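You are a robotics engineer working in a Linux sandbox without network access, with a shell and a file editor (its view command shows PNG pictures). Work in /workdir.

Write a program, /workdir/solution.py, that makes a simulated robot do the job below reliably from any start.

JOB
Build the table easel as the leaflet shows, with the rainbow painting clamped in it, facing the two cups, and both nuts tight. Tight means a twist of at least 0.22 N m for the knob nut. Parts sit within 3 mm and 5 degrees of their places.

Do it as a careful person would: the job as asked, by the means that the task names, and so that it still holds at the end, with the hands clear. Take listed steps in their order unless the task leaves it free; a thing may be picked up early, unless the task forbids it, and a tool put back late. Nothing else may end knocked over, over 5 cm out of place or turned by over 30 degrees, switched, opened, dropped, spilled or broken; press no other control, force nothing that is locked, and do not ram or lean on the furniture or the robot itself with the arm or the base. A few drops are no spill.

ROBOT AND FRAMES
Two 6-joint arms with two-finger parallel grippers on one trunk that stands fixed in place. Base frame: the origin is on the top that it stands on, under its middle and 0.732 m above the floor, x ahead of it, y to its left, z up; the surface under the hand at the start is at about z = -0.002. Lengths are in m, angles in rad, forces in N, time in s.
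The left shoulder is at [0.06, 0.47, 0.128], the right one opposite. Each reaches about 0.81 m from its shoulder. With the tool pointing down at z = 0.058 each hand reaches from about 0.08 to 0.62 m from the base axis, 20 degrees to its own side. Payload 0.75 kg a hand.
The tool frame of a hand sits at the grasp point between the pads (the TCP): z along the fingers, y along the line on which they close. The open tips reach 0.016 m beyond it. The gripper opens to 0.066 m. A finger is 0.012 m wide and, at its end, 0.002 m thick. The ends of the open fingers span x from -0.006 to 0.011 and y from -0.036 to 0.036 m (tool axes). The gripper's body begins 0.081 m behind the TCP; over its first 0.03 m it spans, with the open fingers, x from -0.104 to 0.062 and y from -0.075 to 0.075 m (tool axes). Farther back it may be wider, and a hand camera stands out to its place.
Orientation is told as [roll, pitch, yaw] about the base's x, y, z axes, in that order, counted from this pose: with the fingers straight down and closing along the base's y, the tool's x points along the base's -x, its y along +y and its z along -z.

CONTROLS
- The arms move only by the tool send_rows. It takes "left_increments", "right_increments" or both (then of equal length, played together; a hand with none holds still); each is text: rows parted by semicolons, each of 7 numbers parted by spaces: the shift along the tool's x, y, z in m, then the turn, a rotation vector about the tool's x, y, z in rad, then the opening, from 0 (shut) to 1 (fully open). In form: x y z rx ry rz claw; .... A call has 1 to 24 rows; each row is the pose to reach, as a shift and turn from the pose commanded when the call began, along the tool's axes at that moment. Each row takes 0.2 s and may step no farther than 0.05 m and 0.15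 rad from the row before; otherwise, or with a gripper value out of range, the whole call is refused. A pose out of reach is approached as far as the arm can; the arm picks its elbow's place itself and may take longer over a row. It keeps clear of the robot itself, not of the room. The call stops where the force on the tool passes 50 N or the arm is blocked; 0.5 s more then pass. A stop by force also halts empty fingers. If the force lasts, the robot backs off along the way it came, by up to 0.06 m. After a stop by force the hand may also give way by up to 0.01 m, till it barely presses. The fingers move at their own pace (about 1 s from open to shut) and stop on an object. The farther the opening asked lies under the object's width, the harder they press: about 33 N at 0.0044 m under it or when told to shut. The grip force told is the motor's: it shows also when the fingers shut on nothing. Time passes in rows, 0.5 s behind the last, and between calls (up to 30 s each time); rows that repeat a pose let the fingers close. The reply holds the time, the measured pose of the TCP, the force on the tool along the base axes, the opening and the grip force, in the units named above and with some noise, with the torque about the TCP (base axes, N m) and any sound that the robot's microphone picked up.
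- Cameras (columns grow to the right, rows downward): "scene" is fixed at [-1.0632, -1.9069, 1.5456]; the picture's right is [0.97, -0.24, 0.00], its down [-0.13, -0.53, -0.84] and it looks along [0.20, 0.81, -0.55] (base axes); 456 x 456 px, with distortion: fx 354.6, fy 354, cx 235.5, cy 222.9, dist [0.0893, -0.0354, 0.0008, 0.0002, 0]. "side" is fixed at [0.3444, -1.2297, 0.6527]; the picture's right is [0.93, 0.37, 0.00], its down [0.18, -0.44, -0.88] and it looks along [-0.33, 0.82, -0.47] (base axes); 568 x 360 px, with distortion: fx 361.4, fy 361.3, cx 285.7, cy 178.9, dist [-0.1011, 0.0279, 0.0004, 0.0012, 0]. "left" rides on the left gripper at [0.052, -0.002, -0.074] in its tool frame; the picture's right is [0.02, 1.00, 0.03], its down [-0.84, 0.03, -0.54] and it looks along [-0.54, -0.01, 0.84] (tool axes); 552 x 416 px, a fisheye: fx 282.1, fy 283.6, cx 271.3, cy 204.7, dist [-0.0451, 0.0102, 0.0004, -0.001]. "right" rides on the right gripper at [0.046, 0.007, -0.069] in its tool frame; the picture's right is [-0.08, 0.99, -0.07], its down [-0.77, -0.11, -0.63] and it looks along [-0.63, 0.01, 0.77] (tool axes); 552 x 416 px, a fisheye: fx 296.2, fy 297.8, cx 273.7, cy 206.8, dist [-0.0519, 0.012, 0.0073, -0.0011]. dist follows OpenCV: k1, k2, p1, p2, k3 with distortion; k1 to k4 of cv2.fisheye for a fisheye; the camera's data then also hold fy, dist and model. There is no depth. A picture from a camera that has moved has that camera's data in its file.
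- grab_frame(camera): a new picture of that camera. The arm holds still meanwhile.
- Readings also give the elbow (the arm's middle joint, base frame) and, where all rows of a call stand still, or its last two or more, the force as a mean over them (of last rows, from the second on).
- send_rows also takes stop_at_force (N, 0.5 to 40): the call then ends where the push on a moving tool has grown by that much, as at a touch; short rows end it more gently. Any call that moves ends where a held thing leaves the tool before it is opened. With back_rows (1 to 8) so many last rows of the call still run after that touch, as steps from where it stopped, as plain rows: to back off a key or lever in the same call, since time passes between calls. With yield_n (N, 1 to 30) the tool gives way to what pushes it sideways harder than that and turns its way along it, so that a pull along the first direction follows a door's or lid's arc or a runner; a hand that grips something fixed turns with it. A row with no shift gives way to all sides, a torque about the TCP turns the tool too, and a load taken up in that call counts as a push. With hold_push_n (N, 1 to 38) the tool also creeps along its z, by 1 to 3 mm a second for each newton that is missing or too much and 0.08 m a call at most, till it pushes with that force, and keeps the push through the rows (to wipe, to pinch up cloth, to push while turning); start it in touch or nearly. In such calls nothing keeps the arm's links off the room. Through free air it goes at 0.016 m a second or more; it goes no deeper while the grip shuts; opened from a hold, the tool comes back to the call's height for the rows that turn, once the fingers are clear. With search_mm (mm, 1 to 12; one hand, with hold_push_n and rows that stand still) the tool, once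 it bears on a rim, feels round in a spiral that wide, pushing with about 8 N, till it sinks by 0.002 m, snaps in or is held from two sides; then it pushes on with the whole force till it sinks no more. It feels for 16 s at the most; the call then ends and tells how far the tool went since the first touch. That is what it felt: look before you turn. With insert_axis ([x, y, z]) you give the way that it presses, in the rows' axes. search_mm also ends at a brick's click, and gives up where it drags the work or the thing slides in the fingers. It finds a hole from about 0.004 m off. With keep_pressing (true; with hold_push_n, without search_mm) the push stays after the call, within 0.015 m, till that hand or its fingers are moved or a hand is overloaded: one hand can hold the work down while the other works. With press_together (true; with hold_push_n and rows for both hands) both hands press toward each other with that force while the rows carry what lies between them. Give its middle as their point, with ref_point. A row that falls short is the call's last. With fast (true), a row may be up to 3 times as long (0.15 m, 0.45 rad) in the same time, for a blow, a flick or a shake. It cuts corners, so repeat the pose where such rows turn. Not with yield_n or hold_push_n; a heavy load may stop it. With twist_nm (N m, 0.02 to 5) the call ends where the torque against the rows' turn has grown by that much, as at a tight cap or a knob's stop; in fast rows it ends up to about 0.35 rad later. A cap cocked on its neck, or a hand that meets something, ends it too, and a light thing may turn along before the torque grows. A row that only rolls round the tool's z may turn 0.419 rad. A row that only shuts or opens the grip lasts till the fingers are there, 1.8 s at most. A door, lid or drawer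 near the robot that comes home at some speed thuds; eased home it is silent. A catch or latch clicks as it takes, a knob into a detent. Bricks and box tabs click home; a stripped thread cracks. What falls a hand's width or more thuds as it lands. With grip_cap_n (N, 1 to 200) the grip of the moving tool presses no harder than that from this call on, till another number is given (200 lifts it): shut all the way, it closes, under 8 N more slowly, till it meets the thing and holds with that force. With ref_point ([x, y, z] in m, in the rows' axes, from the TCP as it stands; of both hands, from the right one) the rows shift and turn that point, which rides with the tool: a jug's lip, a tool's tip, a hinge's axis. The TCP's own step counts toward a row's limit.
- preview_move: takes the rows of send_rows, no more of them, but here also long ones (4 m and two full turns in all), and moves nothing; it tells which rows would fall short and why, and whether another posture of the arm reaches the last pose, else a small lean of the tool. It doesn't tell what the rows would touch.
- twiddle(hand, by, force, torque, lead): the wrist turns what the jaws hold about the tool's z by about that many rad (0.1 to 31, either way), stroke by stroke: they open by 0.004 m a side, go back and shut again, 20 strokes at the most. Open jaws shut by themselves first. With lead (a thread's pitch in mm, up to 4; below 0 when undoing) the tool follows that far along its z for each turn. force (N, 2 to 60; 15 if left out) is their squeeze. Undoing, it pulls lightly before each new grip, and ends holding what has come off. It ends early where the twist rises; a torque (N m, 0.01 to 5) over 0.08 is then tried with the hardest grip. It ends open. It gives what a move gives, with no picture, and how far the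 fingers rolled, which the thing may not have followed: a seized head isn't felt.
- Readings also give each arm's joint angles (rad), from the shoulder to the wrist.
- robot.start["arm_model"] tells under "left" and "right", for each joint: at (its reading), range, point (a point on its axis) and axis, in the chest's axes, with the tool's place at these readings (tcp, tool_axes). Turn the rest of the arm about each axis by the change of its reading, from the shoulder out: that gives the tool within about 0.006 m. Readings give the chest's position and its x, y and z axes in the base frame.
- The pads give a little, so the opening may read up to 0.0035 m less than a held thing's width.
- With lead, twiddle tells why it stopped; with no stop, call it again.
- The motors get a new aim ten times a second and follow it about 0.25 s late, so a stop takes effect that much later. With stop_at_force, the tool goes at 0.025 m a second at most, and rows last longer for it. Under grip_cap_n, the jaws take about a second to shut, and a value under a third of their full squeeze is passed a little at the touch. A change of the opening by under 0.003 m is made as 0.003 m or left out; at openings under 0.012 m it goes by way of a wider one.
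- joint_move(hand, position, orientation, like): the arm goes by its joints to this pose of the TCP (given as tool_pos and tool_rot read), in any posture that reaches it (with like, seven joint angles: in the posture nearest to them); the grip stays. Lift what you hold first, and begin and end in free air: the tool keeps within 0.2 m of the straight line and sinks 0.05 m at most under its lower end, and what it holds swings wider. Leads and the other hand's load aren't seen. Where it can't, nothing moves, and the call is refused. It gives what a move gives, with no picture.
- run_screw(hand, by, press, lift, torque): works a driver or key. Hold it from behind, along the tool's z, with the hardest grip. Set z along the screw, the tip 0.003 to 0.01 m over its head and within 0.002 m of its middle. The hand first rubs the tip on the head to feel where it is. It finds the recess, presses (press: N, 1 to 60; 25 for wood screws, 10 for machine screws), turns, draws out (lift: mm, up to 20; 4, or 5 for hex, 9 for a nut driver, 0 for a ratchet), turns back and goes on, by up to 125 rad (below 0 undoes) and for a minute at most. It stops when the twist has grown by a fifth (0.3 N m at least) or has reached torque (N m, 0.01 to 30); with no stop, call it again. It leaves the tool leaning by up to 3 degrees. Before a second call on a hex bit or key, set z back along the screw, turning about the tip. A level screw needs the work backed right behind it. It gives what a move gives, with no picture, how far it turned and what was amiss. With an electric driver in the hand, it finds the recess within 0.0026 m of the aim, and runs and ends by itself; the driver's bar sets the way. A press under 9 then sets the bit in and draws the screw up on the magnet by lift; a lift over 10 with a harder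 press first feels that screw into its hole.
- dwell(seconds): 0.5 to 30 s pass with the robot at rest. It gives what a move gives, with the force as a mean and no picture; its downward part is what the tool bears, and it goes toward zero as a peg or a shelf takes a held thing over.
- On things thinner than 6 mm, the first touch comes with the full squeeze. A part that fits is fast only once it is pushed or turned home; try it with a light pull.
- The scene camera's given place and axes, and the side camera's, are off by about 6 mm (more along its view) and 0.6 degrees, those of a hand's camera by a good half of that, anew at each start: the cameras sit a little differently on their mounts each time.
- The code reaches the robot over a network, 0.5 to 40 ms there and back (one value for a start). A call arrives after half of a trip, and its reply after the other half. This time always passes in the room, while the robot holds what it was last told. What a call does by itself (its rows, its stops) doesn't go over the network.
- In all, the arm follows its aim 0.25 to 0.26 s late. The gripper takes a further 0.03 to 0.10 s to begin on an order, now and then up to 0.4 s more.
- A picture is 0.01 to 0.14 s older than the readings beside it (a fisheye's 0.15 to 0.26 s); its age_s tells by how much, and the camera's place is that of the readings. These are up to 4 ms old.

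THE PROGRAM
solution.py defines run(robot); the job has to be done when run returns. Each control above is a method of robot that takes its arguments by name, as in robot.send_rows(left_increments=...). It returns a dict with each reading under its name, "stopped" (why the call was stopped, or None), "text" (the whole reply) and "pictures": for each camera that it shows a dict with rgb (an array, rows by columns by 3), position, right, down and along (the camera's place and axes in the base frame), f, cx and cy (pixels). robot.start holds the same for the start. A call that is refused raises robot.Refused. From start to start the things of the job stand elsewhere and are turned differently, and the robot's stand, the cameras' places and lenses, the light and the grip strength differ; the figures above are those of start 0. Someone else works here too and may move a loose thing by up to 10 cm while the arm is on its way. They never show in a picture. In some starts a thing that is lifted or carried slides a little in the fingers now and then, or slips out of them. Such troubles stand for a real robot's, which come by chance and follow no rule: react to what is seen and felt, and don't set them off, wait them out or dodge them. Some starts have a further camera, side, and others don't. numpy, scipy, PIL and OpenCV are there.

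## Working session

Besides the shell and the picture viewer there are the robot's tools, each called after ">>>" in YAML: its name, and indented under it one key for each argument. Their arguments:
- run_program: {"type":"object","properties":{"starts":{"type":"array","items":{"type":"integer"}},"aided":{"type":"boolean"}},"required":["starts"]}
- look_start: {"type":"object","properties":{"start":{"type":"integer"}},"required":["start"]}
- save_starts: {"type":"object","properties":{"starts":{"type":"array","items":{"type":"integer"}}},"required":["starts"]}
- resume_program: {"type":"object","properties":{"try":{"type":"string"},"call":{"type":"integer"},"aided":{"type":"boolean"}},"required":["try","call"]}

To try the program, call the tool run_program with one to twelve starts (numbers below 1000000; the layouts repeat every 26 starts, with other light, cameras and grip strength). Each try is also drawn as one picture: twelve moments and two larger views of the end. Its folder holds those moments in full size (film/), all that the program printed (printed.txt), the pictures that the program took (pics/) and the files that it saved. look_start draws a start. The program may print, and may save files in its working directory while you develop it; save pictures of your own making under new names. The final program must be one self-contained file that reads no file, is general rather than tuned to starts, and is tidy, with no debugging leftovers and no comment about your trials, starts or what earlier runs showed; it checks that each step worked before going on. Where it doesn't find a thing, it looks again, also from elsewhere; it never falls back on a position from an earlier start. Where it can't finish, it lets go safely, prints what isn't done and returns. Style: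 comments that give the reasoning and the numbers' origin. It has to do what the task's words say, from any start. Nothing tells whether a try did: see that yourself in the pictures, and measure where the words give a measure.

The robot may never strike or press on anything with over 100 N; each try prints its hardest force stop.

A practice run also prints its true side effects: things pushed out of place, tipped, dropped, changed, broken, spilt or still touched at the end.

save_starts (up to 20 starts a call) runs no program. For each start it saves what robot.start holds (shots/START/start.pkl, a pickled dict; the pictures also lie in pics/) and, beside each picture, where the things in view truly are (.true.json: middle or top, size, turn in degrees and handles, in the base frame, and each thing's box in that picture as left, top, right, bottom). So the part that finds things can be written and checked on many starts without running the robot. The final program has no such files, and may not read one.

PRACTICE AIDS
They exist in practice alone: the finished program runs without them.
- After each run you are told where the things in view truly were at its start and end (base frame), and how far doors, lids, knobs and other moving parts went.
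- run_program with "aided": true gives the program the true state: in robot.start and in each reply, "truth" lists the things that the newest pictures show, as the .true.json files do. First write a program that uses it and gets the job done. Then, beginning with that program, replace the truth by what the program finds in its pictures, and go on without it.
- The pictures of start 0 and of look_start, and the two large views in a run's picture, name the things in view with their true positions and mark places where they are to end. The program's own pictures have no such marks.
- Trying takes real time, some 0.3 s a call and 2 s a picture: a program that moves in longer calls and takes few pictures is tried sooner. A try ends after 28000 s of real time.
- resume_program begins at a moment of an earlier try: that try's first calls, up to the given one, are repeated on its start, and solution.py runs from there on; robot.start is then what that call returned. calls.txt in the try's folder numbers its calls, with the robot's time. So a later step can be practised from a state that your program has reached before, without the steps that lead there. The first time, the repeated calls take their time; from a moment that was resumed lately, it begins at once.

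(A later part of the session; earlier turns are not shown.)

```bash
cd /workdir && cat src/a_geom.py src/b_kin.py src/c_solids.py src/d_parts.py
```

```text
import copy
import itertools
import math
from functools import cached_property, lru_cache, partial

import cv2
import numpy as np
from scipy import ndimage
from scipy.spatial import ConvexHull
from scipy.spatial.distance import cdist
from scipy.spatial.transform import Rotation

# ----------------------------------------------------------------------------
# Poses (4 x 4 matrices)
# ----------------------------------------------------------------------------

X, Y, Z = np.eye(3)
MM = 1e-3
DEG = math.pi / 180


def unit(v):
    v = np.asarray(v, float)
    return v / np.maximum(np.linalg.norm(v, axis=-1, keepdims=True), 1e-12)


def norm(v):
    return float(np.linalg.norm(v))


def rot(vector):
    return cv2.Rodrigues(np.asarray(vector, float))[0]


def rots(vectors):
    return Rotation.from_rotvec(vectors).as_matrix()


def rotvec(R):
    return Rotation.from_matrix(R[:3, :3]).as_rotvec()


def pose(R=None, p=None):
    T = np.eye(4)
    if R is not None:
        T[:3, :3] = R
    if p is not None:
        T[:3, 3] = p
    return T


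def shift(x=0.0, y=0.0, z=0.0):
    return pose(p=(x, y, z))


def turn(vector):
    return pose(rot(vector))


def inv(T):
    return pose(T[:3, :3].T, -T[:3, :3].T @ T[:3, 3])


def apply(T, points):
    return np.asarray(points, float) @ T[:3, :3].T + T[:3, 3]


def moved(T, by):
    """T shifted along the base axes."""
    return pose(T[:3, :3], T[:3, 3] + by)


def gap(A, B):
    """Shift and turn (base axes) that lead from A to B."""
    return np.r_[B[:3, 3] - A[:3, 3], rotvec(B[:3, :3] @ A[:3, :3].T)]


def nudged(T, step):
    """T after a shift and a turn about its own origin, both in base axes."""
    return pose(rot(step[3:]) @ T[:3, :3], T[:3, 3] + step[:3])


def between(A, B, t):
    return nudged(A, gap(A, B) * t)


def wrap(angle):
    return (angle + math.pi) % (2 * math.pi) - math.pi


def heading(v):
    return math.atan2(v[1], v[0])


def frame(z, x):
    """Rotation with this z axis, and its x axis as near to x as can be."""
    z = unit(z)
    y = unit(np.cross(z, x))
    return np.column_stack([np.cross(y, z), y, z])


def twists(T):
    """6 x 6: small shifts and turns along T's own axes, as twists about the origin."""
    R = T[:3, :3]
    return np.block([[R, np.cross(T[:3, 3], R.T).T], [0 * R, R]])


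def spread(mm, degrees, at=np.eye(4)):
    """Covariance of a pose that is this unsure along and about the axes of a frame."""
    J = twists(at) * np.r_[np.ones(3) * mm * MM, np.ones(3) * degrees * DEG]
    return J @ J.T


def seek(cost, guesses, scatter, random):
    """Random search for the least cost: keep the best guesses, scatter ever more closely about them."""
    for share in np.geomspace(1, 0.1, 8):
        best = guesses[np.argsort(cost(guesses))[:60]]
        guesses = np.vstack([best, np.repeat(best, 25, 0) + share * random.normal(0, scatter, (25 * len(best), len(scatter)))])
    return guesses[cost(guesses).argmin()]


TOOL_DOWN = np.diag([-1.0, 1.0, -1.0])   # the pose that roll, pitch and yaw count from


def from_rpy(rpy):
    return Rotation.from_euler("xyz", rpy).as_matrix() @ TOOL_DOWN


def to_rpy(T):
    R = T[:3, :3] @ TOOL_DOWN
    yaw = math.atan2(R[1, 0], R[0, 0])
    R = rot(-yaw * Z) @ R
    return [math.atan2(-R[1, 2], R[1, 1]), math.atan2(-R[2, 0], R[0, 0]), yaw]


# ----------------------------------------------------------------------------
# Kinematics
# ----------------------------------------------------------------------------

class Kinematics:
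    """Closed-form model of one arm, measured off robot.start["arm_model"].

    Angles q are the six true joints, all counted as on the right arm (the left
    is its mirror image): waist, shoulder, elbow, forearm roll, wrist pitch, roll.
    """

    JOINTS = [0, 1, 3, 4, 5, 6]          # the third of the seven readings is rigid

    def __init__(self, model, chest):
        point, axis = np.array(model["point"]), np.array(model["axis"])
        mirror = np.sign(axis[0, 2])
        self.sign = np.array([mirror, 1, 1, mirror, 1, mirror])
        self.shoulder = point[1] + chest
        upper, fore = point[3] - point[1], point[5] - point[3]
        self.upper, self.fore = norm(upper), norm(fore)
        self.hand = norm(model["tcp"] - point[5])
        self.low, self.high = np.array(model["range"])[self.JOINTS].T
        q = self.from_reading(model["at"])
        out = np.array([math.cos(q[0]), math.sin(q[0]), 0])
        self.bend = math.atan2(upper @ out, upper[2]) - q[1]    # the upper arm is cranked

    def from_reading(self, angles):
        return np.array(angles)[self.JOINTS] * self.sign

    def to_reading(self, q):
        return np.insert(q * self.sign, 2, 0.0).tolist()

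    def chain(self, q):
        """Tool pose, elbow, wrist and the six axes, for one posture or a stack of them."""
        def about(axis, angle):
            return rots(np.multiply.outer(angle, axis))

        q = np.asarray(q).T
        waist = about(Z, q[0])
        elbow = self.shoulder + waist @ about(Y, q[1] + self.bend) @ Z * self.upper
        fore = waist @ about(Y, q[1] + q[2])
        wrist = elbow + fore @ Z * self.fore
        rolled = fore @ about(Z, q[3])
        R = rolled @ about(Y, q[4]) @ about(Z, q[5])
        T = np.zeros(R.shape[:-2] + (4, 4))
        T[..., :3, :3], T[..., :3, 3], T[..., 3, 3] = R, wrist + R @ Z * self.hand, 1
        return T, elbow, wrist, [waist @ Z, waist @ Y, waist @ Y, fore @ Z, rolled @ Y, R @ Z]

    def forward(self, q):
        return self.chain(q)[0]

    def joint_twists(self, q):
        """6 x 6: what a small turn of each joint does, as a twist about the origin."""
        _, elbow, wrist, axes = self.chain(q)
        points = [self.shoulder, self.shoulder, elbow, wrist, wrist, wrist]
        return np.c_[np.cross(points, axes), axes].T

    def elbow_room(self, T):
        """Below zero where the robot may refuse to bring the hand this near to its own foot (mapped with preview_move)."""
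        return np.linalg.norm(T[..., :3, 3] - 0.08 * T[..., :3, 2] - self.shoulder + 0.09 * Z, axis=-1) - 0.215

    def solve(self, T, offset=0.0):
        """Joint angles (elbow up, wrist bent forward) for one pose or a stack of them, and the margin in rad
        to the nearest limit; the margin is below zero out of reach. The limits shift with the joints' offset."""
        R = T[..., :3, :3]
        w = T[..., :3, 3] - self.hand * R[..., 2] - self.shoulder
        waist = np.arctan2(w[..., 1], w[..., 0])
        out = np.hypot(w[..., 0], w[..., 1])
        cosine = (out ** 2 + w[..., 2] ** 2 - self.upper ** 2 - self.fore ** 2) / (2 * self.upper * self.fore)
        fold = np.arccos(np.clip(cosine, -1, 1))
        lean = np.arctan2(out, w[..., 2]) - np.arctan2(self.fore * np.sin(fold), self.upper + self.fore * np.cos(fold))
        cw, sw, cf, sf = np.cos(waist), np.sin(waist), np.cos(lean + fold), np.sin(lean + fold)
        fore = np.stack([np.stack([cw * cf, sw * cf, -sf], -1), np.stack([-sw, cw, 0 * sw], -1),
                         np.stack([cw * sf, sw * sf, cf], -1)], -2)
        W = fore @ R
        q = np.stack([waist, lean - self.bend, fold + self.bend, np.arctan2(W[..., 1, 2], W[..., 0, 2]),
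                      np.arccos(np.clip(W[..., 2, 2], -1, 1)), np.arctan2(W[..., 2, 1], -W[..., 2, 0])], -1)
        margin = np.minimum(q - offset - self.low, self.high + offset - q).min(-1)
        # With the arm or the wrist nearly straight, small moves need large joint turns: limits too.
        margin = np.minimum(margin, (q[..., 4] - 0.15) / 2)
        return q, np.minimum(margin, np.where(cosine < 1, (fold - 0.15) / 2, 0.925 - cosine))


# ----------------------------------------------------------------------------
# Shapes: convex solids less convex holes
# ----------------------------------------------------------------------------

NOTHING, WOOD, BROWN, RED, BLACK, STEEL, YELLOW, BLUE, PALE, MIRROR, GLARE = range(11)


class Solid:
    """The convex hull of corners given in mm."""

    def __init__(self, corners, stuff=NOTHING):
        self.corners = np.array(corners, float) * MM
        self.planes = np.unique(ConvexHull(self.corners).equations.round(7) + 0.0, axis=0)
        self.low, self.high = self.corners.min(0), self.corners.max(0)
        self.stuff = stuff

    def distance(self, points):
        """Below zero inside; outside, a lower bound of the true distance."""
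        beyond = np.linalg.norm(points - np.clip(points, self.low, self.high), axis=-1)
        planar = (points @ self.planes[:, :3].T + self.planes[:, 3]).max(-1)
        return np.where(beyond > 0, np.maximum(beyond, planar), planar)

    def edges(self):
        """Both ends and both face normals of each edge."""
        on = abs(self.corners @ self.planes[:, :3].T + self.planes[:, 3]) < 1e-6
        for i, j in zip(*np.nonzero(np.triu(on.T.astype(int) @ on == 2, 1))):
            yield *self.corners[on[:, i] & on[:, j]], self.planes[[i, j], :3]


def box(x, y, z, stuff=NOTHING):
    """Each side is a range, or a half width about zero."""
    return Solid(list(itertools.product(*[(-s, s) if np.isscalar(s) else s for s in (x, y, z)])), stuff)


def rod(centre, rings, stuff=NOTHING, axis=2, sides=20):
    """A turned shape: rings of (place along the axis, radius) about centre."""
    a = np.arange(sides) * 2 * math.pi / sides
    grow = 2 / (1 + math.cos(math.pi / sides))      # the polygon straddles the circle
    points = np.vstack([np.c_[grow * r * np.cos(a), grow * r * np.sin(a), 0 * a + h] for h, r in rings])
    return Solid(np.roll(points, axis + 1, 1) + centre, stuff)


class Shape:
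    def __init__(self, solids, holes=(), step=2 * MM):
        self.solids, self.holes = list(solids), list(holes)
        self.corners = np.vstack([s.corners for s in solids])
        self.low, self.high = self.corners.min(0), self.corners.max(0)
        self.middle, self.radius = (self.low + self.high) / 2, norm(self.high - self.low) / 2
        self.stuffs = np.array([s.stuff for s in solids])
        self._sample_edges(step)
        rim = np.vstack([self.corners, self.points])
        self.sparse = rim[np.unique((rim // (10 * MM)), axis=0, return_index=True)[1]]

    def distance(self, points):
        """Distance to the solids, holes ignored."""
        return np.min([s.distance(points) for s in self.solids], 0)

    def holds(self, points):
        inside = self.distance(points) < 0
        for hole in self.holes:
            inside &= hole.distance(points) > 0
        return inside

    def _sample_edges(self, step):
        """Points on the convex edges: where just one of the four quarters round an edge is filled."""
        points, along, faces = [], [], []
        for solid in self.solids + self.holes:
            for a, b, normals in solid.edges():
                n = max(1, round(norm(b - a) / step))
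                points.append(a + np.outer((np.arange(n) + 0.5) / n, b - a))
                along.append(np.tile(unit(b - a), (n, 1)))
                faces.append(np.tile(normals, (n, 1, 1)))
        points, along, faces = np.vstack(points), np.vstack(along), np.vstack(faces)
        signs = np.array([[1, 1], [1, -1], [-1, 1], [-1, -1]])
        ways = np.linalg.pinv(faces)
        filled = np.array([self.holds(points + 0.05 * MM * unit(ways @ s)) for s in signs])
        keep = filled.sum(0) == 1
        self.points, self.along = points[keep], along[keep]
        self.faces = (-faces * signs[filled.argmax(0)][:, :, None])[keep]

    def cast(self, origin, rays):
        """First hit of each ray: distance, stuff, face normal, and whether it is a hole's wall."""
        def span(solid):
            speed = rays @ solid.planes[:, :3].T
            at = -(solid.planes[:, :3] @ origin + solid.planes[:, 3]) / np.where(speed == 0, 1e-12, speed)
            enter, leave = np.where(speed < 0, at, -np.inf), np.where(speed < 0, np.inf, at)
            return enter.max(1), leave.min(1), solid.planes[enter.argmax(1), :3], -solid.planes[leave.argmin(1), :3]

        n = len(rays)
        depth, stuff, normal, sunk = np.full(n, np.inf), np.zeros(n, int), np.zeros((n, 3)), np.zeros(n, bool)
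        holes = [span(hole) for hole in self.holes]
        for solid in self.solids:
            enter, leave, face, _ = span(solid)
            wall = np.zeros(n, bool)
            for first, last, _, inner in holes:
                through = (first - 1e-5 < enter) & (enter < last) & (first < last)
                enter, face[through] = np.where(through, last, enter), inner[through]
                wall |= through
            hit = (enter < leave - 1e-5) & (enter > 0) & (enter < depth)
            depth[hit], stuff[hit], normal[hit], sunk[hit] = enter[hit], solid.stuff, face[hit], wall[hit]
        return depth, stuff, normal, sunk


class Body:
    """A shape at a pose and size."""

    def __init__(self, shape, T, size=1.0):
        self.shape, self.T, self.size = shape, T, size

    def world(self, points):
        return apply(self.T, np.asarray(points) * self.size)

    def local(self, points):
        return (points - self.T[:3, 3]) @ self.T[:3, :3] / self.size

    @property
    def middle(self):
        return self.world(self.shape.middle)

    def distance(self, points):
        return self.shape.distance(self.local(points)) * self.size


def cast(bodies, origin, rays):
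    """Shape.cast over several bodies; also tells which body was hit (-1: none)."""
    n = len(rays)
    depth, stuff, normal = np.full(n, np.inf), np.zeros(n, int), np.zeros((n, 3))
    sunk, which = np.zeros(n, bool), np.full(n, -1)
    for i, body in enumerate(bodies):
        start, ways = body.local(origin), rays @ body.T[:3, :3] + 1e-12
        a, b = (body.shape.low - start) / ways, (body.shape.high - start) / ways
        near = np.flatnonzero(np.maximum(np.minimum(a, b).max(1), 0) <= np.maximum(a, b).min(1))
        if len(near):
            d, s, f, w = body.shape.cast(start, ways[near])
            first = d * body.size < depth[near]
            k = near[first]
            depth[k], stuff[k], sunk[k], which[k] = d[first] * body.size, s[first], w[first], i
            normal[k] = f[first] @ body.T[:3, :3].T
    return depth, stuff, normal, sunk, which


# ----------------------------------------------------------------------------
# The kit and the gripper. Sizes in mm, measured in close-up pictures; the whole
# kit is scaled by one factor that is estimated along with everything else.
# Easel axes: x along the rails, the cups toward -y, z up.
# ----------------------------------------------------------------------------

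POSTS = (-62, 62)          # the uprights' places along every rail
BEAM_TOP, SOCKET_FLOOR = 36, 6
SHOULDER, STUD_TIP, PEG_HOLE = 225, 254, 69      # along an upright, from its foot
THREAD, PITCH = 7, 1       # a nut slips on till it is this far from home, and is turned the rest of the way
RECESSES, RECESS_FLOOR, TRAY_TOP = ((-40, -78), (40, -78)), 6, 14


def slots(half_x, half_y, z):
    return [box((x - half_x, x + half_x), half_y, z) for x in POSTS]


def tapered(rings, stuff):
    """A bar along z through rings of (z, half width in x, half width in y)."""
    return Solid([(a * x, b * y, z) for z, x, y in rings for a in (-1, 1) for b in (-1, 1)], stuff)


BASE = Shape([box(100, 30, (0, BEAM_TOP), WOOD), box(78.5, (-108, -30), (0, TRAY_TOP), WOOD),
              box((-100, -78.5), (-112, 70), (0, 20), WOOD), box((78.5, 100), (-112, 70), (0, 20), WOOD)],
             slots(10.4, 7.4, (SOCKET_FLOOR, BEAM_TOP))
             + [rod((x, y, 0), [(RECESS_FLOOR, 19), (TRAY_TOP, 19)], sides=32) for x, y in RECESSES])
UPRIGHT = Shape([tapered([(0, 8, 5), (2, 10, 7), (SHOULDER - 5, 10, 7), (SHOULDER, 7, 4.5)], WOOD),
                 rod(0, [(SHOULDER, 2.9), (STUD_TIP - 3, 2.9), (STUD_TIP, 0.8)], STEEL)],
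                [rod((0, 0, PEG_HOLE), [(-10, 3), (10, 3)], axis=0)])
FOOT_RAIL = Shape([box(84, 16, 8, BROWN)], slots(10.9, 7.9, 8))
PEG = Shape([rod(0, [(-24, 7.4), (-23.5, 7.9), (0, 7.9)], BROWN), rod(0, [(0, 2.5), (17, 2.5), (19, 1.7)], YELLOW)])
LEDGE = Shape([box(84, (-11, 14), (0, 32), WOOD), box(84, (-40, -11), (0, 14), WOOD),
               box(84, (-40, -29), (14, 21), WOOD)], slots(10.5, 7.5, (0, 32)))
PAINTING = Shape([box(63.5, 7.8, 51, BLACK), box(63.5, (7.8, 8), 51, PALE), box(63.5, (-8, -7.8), (34, 51), BLACK)]
                 + [box(x, (-8, -7.8), (-51, 34), hue)
                    for x, hue in (((-63.5, -21), YELLOW), ((-21, 25), RED), ((25, 63.5), BLUE))])
CLAMP_BAR = Shape([box(84, (-40, 14), (0, 12), RED), box(30, (-40, -35), (-10, 0), RED)], slots(11, 8, (0, 12)))
HEAD_RAIL = Shape([box(80, 13, 6, WOOD)], [rod((x, 0, 0), [(-6, 4.3), (6, 4.3)]) for x in POSTS])
NUT = Shape([rod(0, [(-3, 15.2), (7, 15.2)], BLACK, sides=36), rod(0, [(-7, 6.5), (-3, 6.5)], BLACK)],
            [rod(0, [(-7, 3.2), (7, 3.2)])])
CUP = Shape([rod(0, [(0, 18), (30, 18)], MIRROR, sides=36)], [rod(0, [(2, 17.2), (30, 17.2)], sides=36)])

# The leaflet leans back by 30 degrees from its front edge and shows drawings in four columns and three rows.
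LEAFLET = Shape([Solid([(x, y, z) for x in (-212, 212) for y, z in ((0, 0), (152, 268), (162, 268), (196, 0))], PALE)])
DRAWING_COLUMNS, DRAWING_HEIGHTS = np.array([-150, -50, 50, 150]) * MM, np.array([42, 116, 181]) * MM

# A finger as rings of (z, x from, x to, y from, y to) in tool axes, y counted from its pad.
FINGER = np.array([(16, -1, 10.5, -0.5, 2), (-20, -14.5, 17, 3, 18), (-45, -24, 28, 5, 28),
                   (-73, -30, 24, 7, 31)]) * MM
FINGER_EDGES = np.array([[(10, 0, 15.3), (-0.5, 0, 15.3)], [(-0.5, 0, 15.3), (-26.2, 7.1, -55)],
                         [(19.6, 21.5, -34), (10, -0.3, 15.3)]]) * MM    # its outline as its camera sees it
PAD = np.array([4, 0, 9]) * MM       # the fingers toe in, so they touch near their tips
TIP = np.array([4.5, 0, 16]) * MM

# The same and the rest of the hand as balls (x, y, z, radius), for keeping clear of things.
FINGER_BALLS = np.array([(0.5, 1.3, 14.5, 1.5), (8.5, 1.3, 14.5, 1.5), (-1, 3, 9, 2.6), (8.5, 3, 9, 2.6),
                         (-3, 5, 2, 4), (8, 5, 2, 4), (-6, 8, -8, 6), (8.5, 8, -8, 6), (-9, 11, -20, 8.5),
                         (9, 11, -20, 8.5), (-13, 15, -36, 11.5), (12, 15, -36, 11.5),
                         (-13, 19, -56, 14), (13, 19, -56, 14)]) * MM
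HAND_BALLS = np.array([(x, y, -86, 16) for x in (-9, 9) for y in np.linspace(-64, 64, 8)]
                      + [(0, 0, -116, 26), (0, 0, -150, 32), (0, 0, -188, 37), (-34, 0, -100, 16),
                         (-42, 0, -124, 18), (-68, 0, -122, 20), (32, 0, -85, 7)]
                      + [(x, y, z, 15) for x, z in ((-76, -116), (-98, -109), (-102, -127)) for y in (-11, 11)]) * MM
```

```bash
cd /workdir && cat src/h_arm.py src/i_space.py
```

```text
# ----------------------------------------------------------------------------
# Driving an arm
# ----------------------------------------------------------------------------

class Trouble(Exception):
    """A step didn't go as meant."""


OPEN = 66 * MM
# How far each joint comes to rest short of its command, in rad: by friction, and by weight
# (a steady part, and a part per m of lever). Fitted to readings against commands.
FRICTION = np.array([5.5, 9, 8.3, 3, 2.5, 7]) / 1000
DROOP = np.array([[0, -10.5, 16, 0, -2, 0], [0, 63, -13, 117, 102, 0]]) / 1000


class Arm(ArmModel):
    """All poses and postures given to an Arm are true ones; it works out what to tell the motors."""

    def __init__(self, robot, belief, side):
        super().__init__(belief, robot.start, side)
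        self.robot, self.other, self.load, self.opening = robot, None, None, OPEN
        self.lead = np.zeros(6)
        self.release = None       # while the fingers are at a part: the opening that frees them
        self.lose_aim()

    def order(self, q):
        return q - self.error(q) - DROOP[0] - DROOP[1] * self.levers(q) + self.lead + self.trim

    def lose_aim(self):
        """Rows count from the last commanded pose, which isn't told: after a stop it is about the measured one."""
        self.wish, self.trim = self.posture, np.zeros(6)
        self.aim, self.aim_known = self.kin.forward(self.q), False

    def regain_aim(self):
        if not self.aim_known:
            self.lose_aim()
            self.aim = self.kin.forward(self.order(self.wish))
            self.call("joint_move", hand=self.side, position=self.aim[:3, 3].tolist(), orientation=to_rpy(self.aim),
                      like=self.kin.to_reading(self.order(self.wish)))
            self.aim_known = True

    def call(self, control, **arguments):
        try:
            reply = getattr(self.robot, control)(**arguments)
        except self.robot.Refused as refusal:
            raise Trouble(f"{control} was refused: {refusal}") from None
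        for arm in (self, self.other):
            arm.q, arm.width = arm.kin.from_reading(reply[arm.side + "_joint angles"]), reply[arm.side + "_width"]
        stopped = reply["stopped"] or "out of reach" * ("out of reach" in reply["text"])
        if stopped:
            self.lose_aim()
        if self.load and self.width < 2 * MM:
            part, self.load = self.load, None
            part.fall()
            raise Trouble(f"the {part.name} slipped out of the {self.side} hand")
        if stopped and not ("twist_nm" in arguments and ("torque grew" in stopped or "left the tool" in stopped)):
            raise Trouble(f"the {self.side} arm was stopped: {stopped}")
        return reply

    def play(self, postures, **options):
        """One row for each posture, or more where a step would be too long for a row."""
        aims = [self.aim]
        for q in postures:
            self.lead, self.wish = np.clip(self.lead + 3 * (q - self.wish), -FRICTION, FRICTION), q
            last, aim = aims[-1], self.kin.forward(self.order(q))
            n = 1 + int(max(norm(gap(last, aim)[:3]) / 0.049, norm(gap(last, aim)[3:]) / 0.148))
            aims += [between(last, aim, (i + 1) / n) for i in range(n)]
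        for some in np.array_split(aims[1:], math.ceil(len(aims[1:]) / 21)):
            rows, self.aim = self.rows(some, self.opening), some[-1]
            self.call("send_rows", **rows, **options)

    def rows(self, aims, opening):
        rows, turned = [], np.zeros(3)
        for T in inv(self.aim) @ aims:
            # Past a half turn, the rotation vector has to go on growing instead of flipping.
            turned = min(rotvec(T), rotvec(T) - 2 * math.pi * unit(rotvec(T)), key=lambda vector: norm(vector - turned))
            rows.append(" ".join(f"{value:.6f}" for value in (*T[:3, 3], *turned, opening / OPEN)))
        return {self.side + "_increments": "; ".join(rows)}

    def allowed(self, q, opening):
        """Will the robot let the hand come here, with 4 mm to spare toward its own foot?"""
        T = self.kin.forward(q - self.error(q))
        if not -0.06 < self.kin.elbow_room(T) < 0:
            return self.kin.elbow_room(T) >= 0
        way = list(self.kin.forward(np.linspace(self.q, q, 9)[1:-1]))
        way += [T, moved(T, 4 * MM * unit(self.kin.shoulder * [1, 1, 0] - T[:3, 3]))]
        return f" {len(way)} (row" not in self.robot.preview_move(**self.rows(way, opening))["text"]      # it lists the short rows

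    def follow(self, postures, pace=1.0):
        """Through these postures, easing in and out; a pace of 1 is 0.2 m or 0.65 rad a second."""
        ends = [self.wish, *postures]
        path = np.vstack([np.linspace(a, b, 2 + int(norm(b - a) / 0.01)) for a, b in zip(ends, ends[1:])])
        T = self.kin.forward(path)
        turns = Rotation.from_matrix(T[1:, :3, :3] @ T[:-1, :3, :3].transpose(0, 2, 1)).magnitude()
        rows = np.r_[0, np.cumsum(np.maximum(np.linalg.norm(np.diff(T[:, :3, 3], axis=0), axis=1) / 0.04, turns / 0.13))]
        count = np.arange(int(rows[-1] / pace) + 3)
        share = np.cumsum(np.minimum(np.minimum(count, count[::-1]) + 1, 3))
        picked = np.array([np.interp(share / share[-1] * rows[-1], rows, joint) for joint in path.T]).T
        # The last row is repeated so that the arm is at rest for a picture, which is 0.26 s old.
        self.play([*picked, picked[-1]])

    def line(self, start, end):
        steps = np.linspace(0, 1, 2 + int(norm(gap(start, end)[:3]) / 0.01 + norm(gap(start, end)[3:]) / 0.1))
        return self.postures(np.array([between(start, end, t) for t in steps]))

    def straight(self, T, pace=0.3):
        postures, margin = self.line(self.root @ self.kin.forward(self.wish), T)
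        if margin.min() < -0.03 or abs(np.diff(postures, axis=0)).max() > 1:
            raise Trouble(f"the {self.side} arm can't reach that far")
        self.follow(postures, pace)

    def grip(self, opening, **options):
        self.opening = min(opening, OPEN)
        self.play([self.wish] * 2, **options)

    def shut(self, force=200):
        self.grip(0, grip_cap_n=force)

    def roll(self, angle, **options):
        """Turn the last joint alone; such rows may be 0.419 rad long."""
        aims = [self.aim @ turn(a * Z) for a in np.linspace(0, angle, 2 + int(abs(angle) / 0.4))[1:]]
        rows, self.aim, self.wish = self.rows(aims, self.opening), aims[-1], self.wish + angle * np.eye(6)[5]
        return self.call("send_rows", **rows, **options)

    def miss(self, T, points, way):
        """How far points of the tool are from where T would put them: across a direction, and along it."""
        off = apply(T, points) - apply(self.T, points)
        return np.linalg.norm(off - np.outer(off @ way, way), axis=1).max(), abs(off @ way).max()

    def settle(self, T, way, points, within):
        """Come to rest at T, arriving along a direction, with these points of the tool that near their line.

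        Small corrections vanish in the joints' friction. So the same short approach is repeated, in which
        every joint moves, and its end is corrected by what the last one missed.
        """
        for attempt in range(10):
            q = self.postures(T)[0]
            for distance in np.array([15, 20, 26, 34]) * MM:
                back = self.postures(moved(T, -distance * way))[0] - q
                back = np.copysign(np.maximum(abs(back), 0.012 + 2 * FRICTION), back)
                if min((apply(T, points) - apply(self.root @ self.kin.forward(q + back), points)) @ way) > 10 * MM:
                    break
            self.play([(self.wish + q + back) / 2] + [q + back * share for share in (1, 1, 0.55, 0.25, 0.08, 0, 0)])
            across, along = self.miss(T, points, way)
            if across < within * (1 + 0.1 * attempt) and along < 2 * MM:
                break
            self.trim = self.trim + (q - self.posture) * max(0.5, 0.9 ** (1 + 2 * attempt))
            if gap(T, self.root @ self.kin.forward(q + self.trim))[:3] @ way > 10 * MM:
                self.trim = np.zeros(6)
                self.play([q + back] * 2)
                raise Trouble(f"something is in the {self.side} hand's way")
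        LOG("settle", attempt + 1, round(across * 1e3, 1), round(along * 1e3, 1))

    def glide(self, start, way, distance, step, push=5 * MM):
        """Go on along the line from start, correcting sideways after each step. Tells how far along it got.

        The arm is a spring of about 1.5 N a mm. It is blocked where its command leads by push and the last
        5 mm of that have hardly moved it: friction alone makes it trail, but not stand.
        """
        sent, trace = gap(start, self.root @ self.kin.forward(self.wish))[:3] @ way, []
        while True:
            gone = gap(start, self.T)[:3] @ way
            trace.append((sent, gone))
            stands = len(trace) > 1 and gone - np.interp(sent - 5 * MM, *zip(*trace)) < 1.5 * MM
            if gone > distance - 0.6 * MM or sent - gone > (push if stands else push + 5 * MM):
                return gone
            self.trim = self.trim + 0.5 * (self.postures(moved(start, way * gone))[0] - self.posture)
            more = np.clip(distance - gone, 1.5 * MM, step if sent - gone < 3 * MM else 2 * MM)
            rows = sent + more * np.linspace(0, 1, 2 + int(more / (3 * MM)))[1:]
            self.play(self.postures(np.array([moved(start, way * row) for row in rows]))[0])
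            sent += more
            LOG("  glide", round(sent * 1e3, 1), (gap(start, self.T) * 1e3).round(1), DEV['reply'][self.side + '_contact_force'], level=2)

    def picture(self):
        data = self.robot.grab_frame(camera=self.side)["pictures"][self.side]
        centres, radii = self.other.balls(self.other.posture, self.other.width)
        return Picture(data, self, (centres[0], radii)).locate()

    def above(self, inward, reach=0.25, height=0.29, tilt=0, roll=0):
        """A posture with the hand high and pointing down, turned so many degrees toward the other arm."""
        R = rot(-np.sign(self.kin.shoulder[1]) * inward * DEG * Z)
        T = pose(R @ rot(-tilt * DEG * Y) @ TOOL_DOWN @ rot(roll * DEG * Z), self.kin.shoulder * [1, 1, 0] + R @ [reach, 0, height])
        return self.kin.solve(T)[0]


# ----------------------------------------------------------------------------
# Keeping clear of things
# ----------------------------------------------------------------------------

# The robot's own fixed parts and the wall behind the table, measured in the pictures (mm).
ARM_PLATE = Shape([box((-115, 108), 110, (0, 20))], step=1)
ARM_COLUMN = Shape([rod(0, [(0, 80), (165, 70)], sides=12)], step=1)
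MAST = Shape([rod(0, [(0, 58), (135, 45)], sides=12), rod((-10, 0, 0), [(135, 35), (900, 35)], sides=12)], step=1)
WALL = Shape([box((790, 900), 1000, (0, 900))], step=1)
BOARD_TOP = 20 * MM       # the boards and stands that the parts come on are no higher


class Space:
    """What one arm has to keep clear of, as things stand now."""

    FAR = 0.04       # greater distances aren't worked out

    def __init__(self, arm, ground, but=(), other_arm=True):
        self.arm, self.ground = arm, ground
        self.bodies = arm.belief.bodies(but=[arm.load, *but])
        self.other = arm.other.balls(arm.other.posture, arm.other.width) if other_arm else None
        self.load = np.zeros((0, 3))
        if arm.load and arm.load not in but:
            self.load = apply(arm.load.value, arm.load.shape.sparse * arm.belief.size)

    def clearance(self, postures, width=None, reaching_in=False):
        """The least gap for each posture. Fingers that reach in for a part may come down beside or over its board."""
        centres, radii = self.arm.balls(postures, self.arm.width if width is None else width)
        T = self.arm.root @ self.arm.kin.forward(np.atleast_2d(postures))
        centres = np.concatenate([self.load @ T[:, :3, :3].transpose(0, 2, 1) + T[:, None, :3, 3], centres], 1)
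        radii = np.r_[np.zeros(len(self.load)), radii]
        small = len(self.load) + 2 * len(FINGER_BALLS)
        radii[small:] += 3 * MM       # the hand's body and the links are known less well than the fingers
        gaps = np.hypot(np.maximum(centres[..., 2] - BOARD_TOP, 0), self.ground.clutter_at(centres))
        if reaching_in:
            gaps[:, :small] = 1
        gaps = np.minimum(gaps, centres[..., 2])
        for body in self.bodies:
            local = body.local(centres)
            near = np.maximum(body.shape.low - local, local - body.shape.high).max(2) < radii + self.FAR
            if body.shape is ARM_COLUMN:
                near[:, -8:] = False       # the upper arm is joined to it
            if near.any():
                gaps[near] = np.minimum(gaps[near], body.shape.distance(local[near]) * body.size)
        if self.other:
            apart = cdist(centres.reshape(-1, 3), self.other[0][0]) - self.other[1] - 10 * MM
            gaps = np.minimum(gaps, apart.min(1).reshape(gaps.shape))
        gaps = np.minimum((gaps - radii).min(1), self.FAR)
        return gaps if reaching_in else np.minimum(gaps, 20 * MM + self.arm.kin.elbow_room(T) / 4)

    def path(self, start, end, margin, random):
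        """Postures that lead from start to end, or None: two trees of clear moves are grown till they meet."""
        at_ends = self.clearance([start, end]) - 1 * MM

        def toward(a, b):
            """The farthest posture to which the straight way from a to b is clear."""
            postures = np.linspace(a, b, 2 + int(travel(a, b) / 0.008))
            # Near ends that are tight, the margin may build up gradually.
            need = np.minimum(at_ends[0] + 0.1 * travel(start, postures), at_ends[1] + 0.1 * travel(end, postures))
            for k in range(0, len(postures), 30):
                blocked = self.clearance(postures[k:k + 30]) < np.minimum(need[k:k + 30], margin)
                if blocked.any():
                    return postures[int(0.8 * (k + blocked.argmax()))]
            return b

        if toward(start, end) is end:
            return [end]
        # The trees grow toward postures above the straight way, and toward any near its ends.
        n, kin = 400, self.arm.kin
        raised = kin.forward(start + np.clip(random.uniform(-0.5, 1.5, (n, 1)), 0, 1) * (end - start))
        inward = unit((kin.shoulder - raised[:, :3, 3]) * [1, 1, 0])
        raised[:, :3, 3] += random.uniform(0, 0.3, (n, 1)) * Z + random.uniform(0, 0.2, (n, 1)) * inward
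        near = kin.forward(random.choice([start, end], n) + random.normal(size=(n, 6)) * random.uniform(0.03, 0.5, (n, 1)))
        goals, reach = kin.solve(np.stack([raised, near], 1).reshape(-1, 4, 4), self.arm.offset.value)
        trees = [[[start]], [[end]]]      # each branch is the whole way from its root
        for i, goal in enumerate(goals[reach > 0.05]):
            ways = [None, None]
            for side in (i % 2, 1 - i % 2):
                branch = trees[side][travel(np.array([way[-1] for way in trees[side]]), goal).argmin()]
                goal = toward(branch[-1], goal)
                ways[side] = branch + [goal]
                if travel(branch[-1], goal) < 0.015:
                    break
                trees[side].append(ways[side])
            if all(ways) and ways[0][-1] is ways[1][-1]:
                corners, direct = ways[0] + ways[1][-2::-1], [0]
                while direct[-1] < len(corners) - 1:
                    ahead = range(len(corners) - 1, direct[-1] + 1, -1)
                    direct.append(next((k for k in ahead if toward(corners[direct[-1]], corners[k]) is corners[k]), direct[-1] + 1))
                return [corners[k] for k in direct[1:]]
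        return None

    def viewpoints(self, points, distance, random, elevation=(25, 85), unlike=()):
        """Postures from which the hand's camera sees these points, best first; unlike lists eyes to differ from."""
        arm, target, n = self.arm, points.mean(0), 4000
        up, round_ = random.uniform(*elevation, n) * DEG, random.uniform(-math.pi, math.pi, n)
        back = np.c_[np.cos(up) * np.cos(round_), np.cos(up) * np.sin(round_), np.sin(up)]
        far = distance * random.uniform(1, 1.6, n)
        right = unit(np.cross(back, random.normal(size=(n, 3))))
        camera = np.tile(np.eye(4), (n, 1, 1))
        camera[:, :3] = np.stack([right, np.cross(right, back), -back, target + far[:, None] * back], 2)
        # The fingers fill the picture's middle; the open view lies 17 degrees off it.
        postures, margin = arm.postures(camera @ turn(-17 * DEG * X) @ inv(arm.mount))
        cost = far / distance + 0.5 * travel(arm.posture, postures)
        for eye in unlike:
            cost += (back @ unit(eye - target)) ** 4
        k = np.flatnonzero(margin > 0.08)
        k = k[np.argsort(cost[k])[:500]]
        k = k[self.clearance(postures[k], OPEN) > 20 * MM][:40] if len(k) else k
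        for i in k:
            eye = camera[i, :3, 3]
            rays, depth = unit(points - eye), np.linalg.norm(points - eye, axis=1)
            seen = cast(self.bodies, eye, rays)[0] > depth - 4 * MM
            if self.other:
                to = self.other[0][0] - eye
                along = np.clip(rays @ to.T, 0, depth[:, None])
                seen &= (np.linalg.norm(to - along[..., None] * rays[:, None], axis=2) > self.other[1] + 2 * MM).all(1)
            cost[i] -= 4 * seen.mean()
        return postures[k[np.argsort(cost[k])]]


def travel(a, b):
    """Roughly how far the hand's parts go between two postures: each joint's turn times its lever in m."""
    return np.linalg.norm((b - a) * [0.5, 0.5, 0.4, 0.2, 0.25, 0.13], axis=-1)
```

```bash
cd /workdir && cat src/j_plan.py
```

```text
# ----------------------------------------------------------------------------
# The kinds of parts: how they lie, where they are held, and where they go
# ----------------------------------------------------------------------------

def ring(count, axis=Z):
    return [turn(axis * 2 * math.pi * i / count) for i in range(count)]


class Kind:
    """rests: how such a part usually lies. alike: turns that leave it the same. guides: its points that
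    have to meet their counterparts, in mm. pinches: point, closing axis, width, the side that the fingers
    come from (or any), and a cost. From that side the tips end 7 mm past the point, however the hand leans.
    """

    def __init__(self, name, shape, rests, alike, guides, pinches):
        self.name, self.shape, self.alike, self.guides = name, shape, np.array(alike), np.array(guides) * MM
        self.rests = [Rest(shape, *rest) for rest in rests]
        grasps, up = {}, self.rests[0].R[2]
        level = [same for same in alike if abs(up @ same[:3, :3] @ up) > 0.99]      # the others would only tip the fingers
        for (point, closing, width, side, cost), same, sign in itertools.product(pinches, level, (1, -1)):
            square = pose(frame(np.roll(closing, 1), np.cross(sign * closing, np.roll(closing, 1))))
            for tool in ring(24, closing) @ square:
                across, _, ahead = -side @ tool[:3, :3]
                if ahead > -0.01:
                    T = same @ moved(tool, (point + side * (7 * ahead + 6 * abs(across) - 7)) * MM)
                    grasps[(T.round(5) + 0.0).tobytes()] = T, width * MM, cost
        self.pads, self.widths, self.costs = [np.array(column) for column in zip(*grasps.values())]

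    def grasps(self, size):
        """The tool's pose in the part's axes for each grasp."""
        return scaled(self.pads, size) @ shift(*-PAD)

    def openings(self, size):
        return np.minimum(self.widths * size + 12 * MM, OPEN)


def scaled(T, size):
    T = np.array(T)
    T[..., :3, 3] *= size
    return T


FLAT, SAME, ANY = (0.3, 0.3), ring(1), np.zeros(3)
ENDS_AND_FACES = [a @ b for a in ring(2) for b in ring(2, X)]
MIDDLE, HOLES = [(0, 0, 0)], [(x, 0, 0) for x in POSTS]
KINDS = {kind.name: kind for kind in (
    Kind("base", BASE, [(Z,)], SAME, MIDDLE,
         [((x, y, z), X, 22, Z, cost) for x in (-89.25, 89.25) for y, z, cost in ((54, 13, 0), (-75, 23, 1))]),
    Kind("clamp bar", CLAMP_BAR, [(Z, -1, (3, 5))], SAME, HOLES,
         [((x, -13, 9), Y, 54, Z, abs(x) / 100) for x in (0, -22, 22, -42, 42, -72, 72)]),
    Kind("ledge", LEDGE, [(Z,)], SAME, HOLES,
         [((x, 1.5, 24), Y, 25, Z, abs(x) / 40) for x in (0, -30, 30, -56, 56, -66, 66, -76, 76)]),
    Kind("upright", UPRIGHT, [(X, 14, (4, 3)), (X, 2, (4, 3))], ring(2), MIDDLE,
         [(2 * side + z * Z, closing, width, side, abs(z - 115) / 50)
          for z in (100, 115, 135, 160) for closing, width, side in ((Y, 14, ANY), (X, 20, Y))]),
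    Kind("foot rail", FOOT_RAIL, [(Z, 0, FLAT, 2)], ENDS_AND_FACES, HOLES,
         [((x, 0, 1.5), Y, 32, Z, x / 60) for x in (0, 30, 56, 66, 76)] + [((0, 4, 0), Z, 16, Y, 0)]),
    Kind("painting", PAINTING, [(Z, 5, (4, 1)), (Y, 2, (3, 4), 2), (-Y, 2, (3, 4))], SAME, [(x, 0, -51) for x in POSTS],
         [((x, 0, z), Y, 16, ANY, abs(x) / 100) for x in (0, -26, 26, -52, 52) for z in (-40, 0, 40) if z or abs(x) > 50]),
    Kind("head rail", HEAD_RAIL, [(Z, 0, FLAT, 2)], ENDS_AND_FACES, HOLES,
         [((x, 0, 3.3), Y, 26, Z, x / 100) for x in (0, 20, 38)] + [((0, 3, 0), Z, 12, Y, 0)]),
    Kind("nut", NUT, [(Z, 0, FLAT, 0)], ring(12), [(0, 0, -7)], [((0, 0, 3), Y, 30, Z, 0)]),
    Kind("cup", CUP, [(Z, 0, FLAT, 0)], ring(12), MIDDLE, [((0, 0, 22), Y, 36, ANY, 0)]),
    # The tips have to pass a peg's axis, but stay above the rails of its cradle, 5 mm below that.
    # Where the hand has to lean across the cradle, it takes the peg by its ends.
    Kind("peg", PEG, [(X, 8, (1.5, 1))], ring(24), [(0, 0, 19)], [((4.2, 0, -13), Y, 16, X, 0), ((1.8, 0, -2.5), Z, 43, X, 1)]),
)}


class Part(Thing):
    def __init__(self, belief, kind):
        super().__init__(belief, kind.name, kind.shape)
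        self.kind, self.seat, self.missed = kind, None, False

    def fall(self):
        """Till it has been seen again, a part that was lost counts as lying right below."""
        self.put(Rest(self.shape, self.T[2, :3]).at(self.body.middle[:2], 0, self.belief.size), spread(20, 20))


class Seat:
    """A part's place on the base, in mm, and the play that it has there. It goes in along way for depth mm.

    narrows are the stages that it has to pass before it may be let go: how far in each one ends, and how far
    toward the easel's back to aim in it. hosts are the seats of the parts that its guides meet (without any,
    that is the base). The uprights stand loosely and lean, and each seat goes along with its hosts.
    """

    def __init__(self, base, name, place, depth, narrows, hosts=(), way=-Z, R=None, play=0.6, thread=0):
        self.base, self.kind, self.local, self.play = base, KINDS[name], pose(R, np.array(place) * MM), play
        self.length, self.narrows, self.hosts, self.local_way = depth * MM, np.array(narrows) * MM, hosts, way
        self.part, self.checked = None, False
        self.thread, self.strokes = thread * MM, 0       # the most that is left to screw down; it is 0 once tight

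    @property
    def ideal(self):
        return self.base.T @ scaled(self.local, self.base.belief.size)

    @property
    def way(self):
        return self.base.T[:3, :3] @ self.local_way

    @property
    def depth(self):
        return self.length * self.base.belief.size

    def guides(self, T):
        return apply(T, self.kind.guides * self.base.belief.size)

    @property
    def T(self):
        if not self.hosts:
            return self.ideal
        ideal = self.guides(self.ideal)
        real = np.array([apply(host.part.T @ inv(host.ideal), point) for host, point in zip(self.hosts, ideal)])
        return nudged(self.ideal, np.r_[(real - ideal).mean(0), skew(ideal, real - ideal) * Z])

    def jacobian(self):
        J, points = self.base.jacobian(), self.guides(self.ideal)
        if not self.hosts:
            return J
        moves = np.array([twists(shift(*-point))[:3] @ (host.part.jacobian() - J) for host, point in zip(self.hosts, points)])
        return J + twists(shift(*points.mean(0))) @ np.vstack([moves.mean(0), np.outer(Z, skew(points, moves))])

    def before(self, distance):
        """The part's pose this far short of home."""
        seat = copy.copy(self)
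        seat.local = moved(self.local, -distance / self.base.belief.size * self.local_way)
        return seat.T

    def expect(self, distance):
        """Take the part to be this far short of home. Its far ends may be 1.5 mm off, and a nut anywhere on its thread."""
        play = spread(self.play + self.thread / (3 * MM) * Z, 1.5 * MM / self.kind.shape.radius / DEG)
        self.part.put(self.before(distance), play, self)

    def offset(self):
        """How far the part is short of home, how far it is off the way in, and how far it is turned."""
        off = gap(self.part.T, self.T)
        return off[:3] @ self.way, norm(np.cross(off[:3], self.way)), norm(off[3:])


def skew(points, moves):
    """How far the line from the first point to the last turns about z when they move a little."""
    span = points[-1] - points[0]
    return np.cross(Z, span) @ (moves[-1] - moves[0]) / max(span @ span, 1e-9)


def leaflet_steps(base):
    """The seats, step by step. Each height follows from the parts below it."""
    tip, peg, shoulder = SOCKET_FLOOR + np.array([STUD_TIP, PEG_HOLE, SHOULDER])
    ledge = peg + 8
    groove, clamp = ledge + 14, ledge + 14 + 102
    past_shoulders = [(tip - shoulder + 10, 0)]
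    past_wall_then_lip = [(5, -2), (14, 2)]       # the groove is only 2 mm wider than the painting is thick
    uprights = [Seat(base, "upright", (x, 0, SOCKET_FLOOR), BEAM_TOP - SOCKET_FLOOR, [(10, 0)], play=0.3) for x in POSTS]
    shelf = [Seat(base, "ledge", (0, 0, ledge), tip - ledge, past_shoulders, uprights)]
    steps = [uprights,
             [Seat(base, "foot rail", (0, 0, BEAM_TOP + 8), tip - BEAM_TOP, past_shoulders, uprights)],
             [Seat(base, "peg", (72 * side, 0, peg), 19, [(12, 0)], [upright], -side * X, frame(-side * X, Z), (0.5, 0.5, 1.5))
              for side, upright in zip((-1, 1), uprights)],
             shelf,
             [Seat(base, "painting", (0, -20, groove + 51), 18, past_wall_then_lip, shelf * 2, play=(1.5, 1, 0.5))],
             [Seat(base, "clamp bar", (0, 0, clamp), tip - clamp, past_shoulders, uprights)],
             [Seat(base, "head rail", (0, 0, shoulder + 6), tip - shoulder, [(10, 0)], uprights)],
             [Seat(base, "nut", (x, 0, shoulder + 19), tip - shoulder - 12, [(5, 0)], [upright], thread=THREAD)
              for x, upright in zip(POSTS, uprights)],
             [Seat(base, "cup", (x, y, RECESS_FLOOR), TRAY_TOP - RECESS_FLOOR, [(5, 0)]) for x, y in RECESSES]]
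    return {seats[0].kind.name: seats for seats in steps}


STANDOFF = 30 * MM      # free moves begin and end this far from a grasp or a seat
REGRASP = 3             # setting a part down to take it anew costs as much as a very poor grasp


def strain(margin):
    """The cost of working this near to a joint's limit."""
    return np.where(margin > 0.04, 0.05 / np.maximum(margin, 0.04), np.inf)


def withdrawal(T):
    """The way by which open fingers leave a part: back along the tool, and up."""
    return unit(Z - T[..., :3, 2])


class Handling:
    """Which arm takes a part and how, and where it has to be set down on the way to be taken anew.

    Costs are tables by arm and grasp; infinite means that it can't be done. The grasps are those of the
    part's kind, unless other poses of the tool (in the part's axes) and an opening are given.
    """

    def __init__(self, part, arms, ground, grasps=None, opening=0.0):
        self.part, self.arms, self.ground, self.size = part, arms, ground, part.belief.size
        self.grasps, self.openings, costs = part.kind.grasps(self.size), part.kind.openings(self.size), part.kind.costs
        if grasps is not None:
            self.grasps, self.openings, costs = grasps, np.full(len(grasps), opening), np.zeros(len(grasps))
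        self.spaces = [Space(arm, ground, but=[part], other_arm=False) for arm in arms]
        body, self.holding = Body(part.shape, np.eye(4), self.size), np.tile(costs, (len(arms), 1)).astype(float)
        for (a, arm), g in itertools.product(enumerate(arms), range(len(self.grasps))):
            balls = arm.hand_balls(self.openings[g])
            if (body.distance(apply(self.grasps[g], balls[:, :3])) < balls[:, 3] + 1 * MM).any():
                self.holding[a, g] = np.inf

    def at(self, poses, shifts, allowed=None):
        """Costs of holding the part at each of these poses and at these shifts from it, and of letting go there."""
        allowed = np.isfinite(self.holding if allowed is None else self.holding + allowed)
        costs = np.full((len(poses), *allowed.shape), np.inf)
        for (a, space), opening in itertools.product(enumerate(self.spaces), set(self.openings)):
            g = np.flatnonzero(allowed[a] & (self.openings == opening))
            if not len(g):
                continue
            tools = (np.array(poses)[:, None] @ self.grasps[g]).reshape(-1, 4, 4)
            _, first, same = np.unique(tools.reshape(-1, 16).round(4) + 0.0, axis=0, return_index=True, return_inverse=True)
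            tools = np.array([tools[first]] * (len(shifts) + 3))
            tools[3:, :, :3, 3] += np.array(shifts)[:, None]
            tools[1:3, :, :3, 3] += np.multiply.outer([0.4 * STANDOFF, STANDOFF], withdrawal(tools[0]))
            postures, margin = space.arm.postures(tools)
            cost = strain(margin.min(0)) + np.where(np.ptp(postures, axis=0).max(1) > 2, np.inf, 0)
            gaps = np.full(len(cost), 1.0)
            for stage in postures:
                k = np.flatnonzero(np.isfinite(cost) & (gaps > 1.2 * MM))
                if len(k):
                    gaps[k] = np.minimum(gaps[k], space.clearance(stage[k], opening, reaching_in=True))
            cost += np.where(gaps > 1.2 * MM, 1 * MM / np.maximum(gaps, MM), np.inf)
            lack = -space.arm.kin.elbow_room(tools[0])
            for k in np.flatnonzero(np.isfinite(cost) & (lack > 0)):
                cost[k] += lack[k] / (20 * MM) if space.arm.allowed(postures[0, k], opening) else np.inf
            costs[:, a, g] = cost[same.ravel()].reshape(len(poses), -1)
        return costs

    def slant(self, poses):
        """On the table, a grasp from straight above is the surest."""
        return 1 + (np.array(poses)[:, None] @ self.grasps)[:, None, :, 2, 2]

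    def on_table(self, T, allowed=None):
        return (self.at([T], [1.5 * STANDOFF * Z], allowed) + self.slant([T]))[0]

    def in_seat(self, seat, allowed=None):
        """Costs for each of the part's alike poses in a seat."""
        back = np.linspace(0, seat.depth + STANDOFF, 3 + int(seat.depth / 0.03))[1:]
        return self.at(seat.T @ self.part.kind.alike, np.outer(back, -seat.way), allowed)

    def spots(self, random, keep_out=()):
        """Poses in which the part could be set down, and the costs of holding it there going by reach alone."""
        chart, part = self.ground.chart, self.part
        points = np.dstack([chart.grid, np.zeros(chart.grid.shape[:2])])
        room = self.ground.room
        for body in [*part.belief.bodies(but=[part]), *keep_out]:
            room = np.minimum(room, body.distance(points + min(body.middle[2], 15 * MM) * Z))
        free = chart.grid[(room > 20 * MM) & (points[..., 0] > 0.05) & (points[..., 0] < 0.55) & (abs(points[..., 1]) < 0.5)]
        rests = [Rest(part.shape, rest.R[2]) for rest in part.kind.rests]
        poses = np.array([rests[i % len(rests)].at(xy, random.uniform(0, 2 * math.pi), self.size)
                          for i, xy in enumerate(random.choice(free, 3000))])
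        outline = part.shape.sparse * self.size @ poses[:, :3, :3].transpose(0, 2, 1) + poses[:, None, :3, 3]
        room = chart.read(room, outline).min(1)
        k = np.flatnonzero(room > 12 * MM)[:500]
        costs = np.full((len(k), *self.holding.shape), np.inf)
        for a, arm in enumerate(self.arms):
            tools, balls = poses[k, None] @ self.grasps, arm.hand_balls(OPEN)
            ok = np.isfinite(self.holding[a]) & (tools[..., 2, 2] < 0.1)
            ok[ok] = (tools[ok][:, 2, :3] @ balls[:, :3].T + tools[ok][:, 2, 3:] - balls[:, 3]).min(1) > 1.2 * MM
            costs[:, a][ok] = strain(np.minimum(*[arm.postures(shift(z=up) @ tools[ok])[1] for up in (0, 0.06)]) - 0.04)
        far = np.linalg.norm(poses[k, :2, 3] - part.T[:2, 3], axis=1)
        return poses[k], costs + self.slant(poses[k]) + (15 * MM / room[k] + far)[:, None, None]

    def stopover(self, random, here=0.0, finish=0.0, keep_out=()):
        """The best spot to set the part down on, and the costs of going by way of it.

        here and finish are the costs of taking it up now and of its last move; it may need three spots in all.
        Whether the hand has room is slow to work out, so that is done only for the spot that seems best so far.
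        """
        (poses, spots), tried = self.spots(random, keep_out), []
        while len(tried) < 80:
            to_go = finish
            for _ in range(3):
                onward = spots + REGRASP + (spots + self.holding + to_go).min((1, 2), keepdims=True)
                to_go = np.minimum(finish, onward.min(0))
            k = (here + onward).min((1, 2)).argmin()
            if k in tried:
                return poses[k], here + onward[k]
            tried.append(k)
            spots[k] = np.maximum(spots[k], self.on_table(poses[k], spots[k]))
        return None, self.holding + np.inf

    def best(self, costs):
        """The arm and the grasp that cost least."""
        if not np.isfinite(costs.min()):
            raise Trouble(f"no hand has a way to handle the {self.part.name}")
        a, grasp = np.unravel_index(costs.argmin(), costs.shape)
        return self.arms[a], grasp
```

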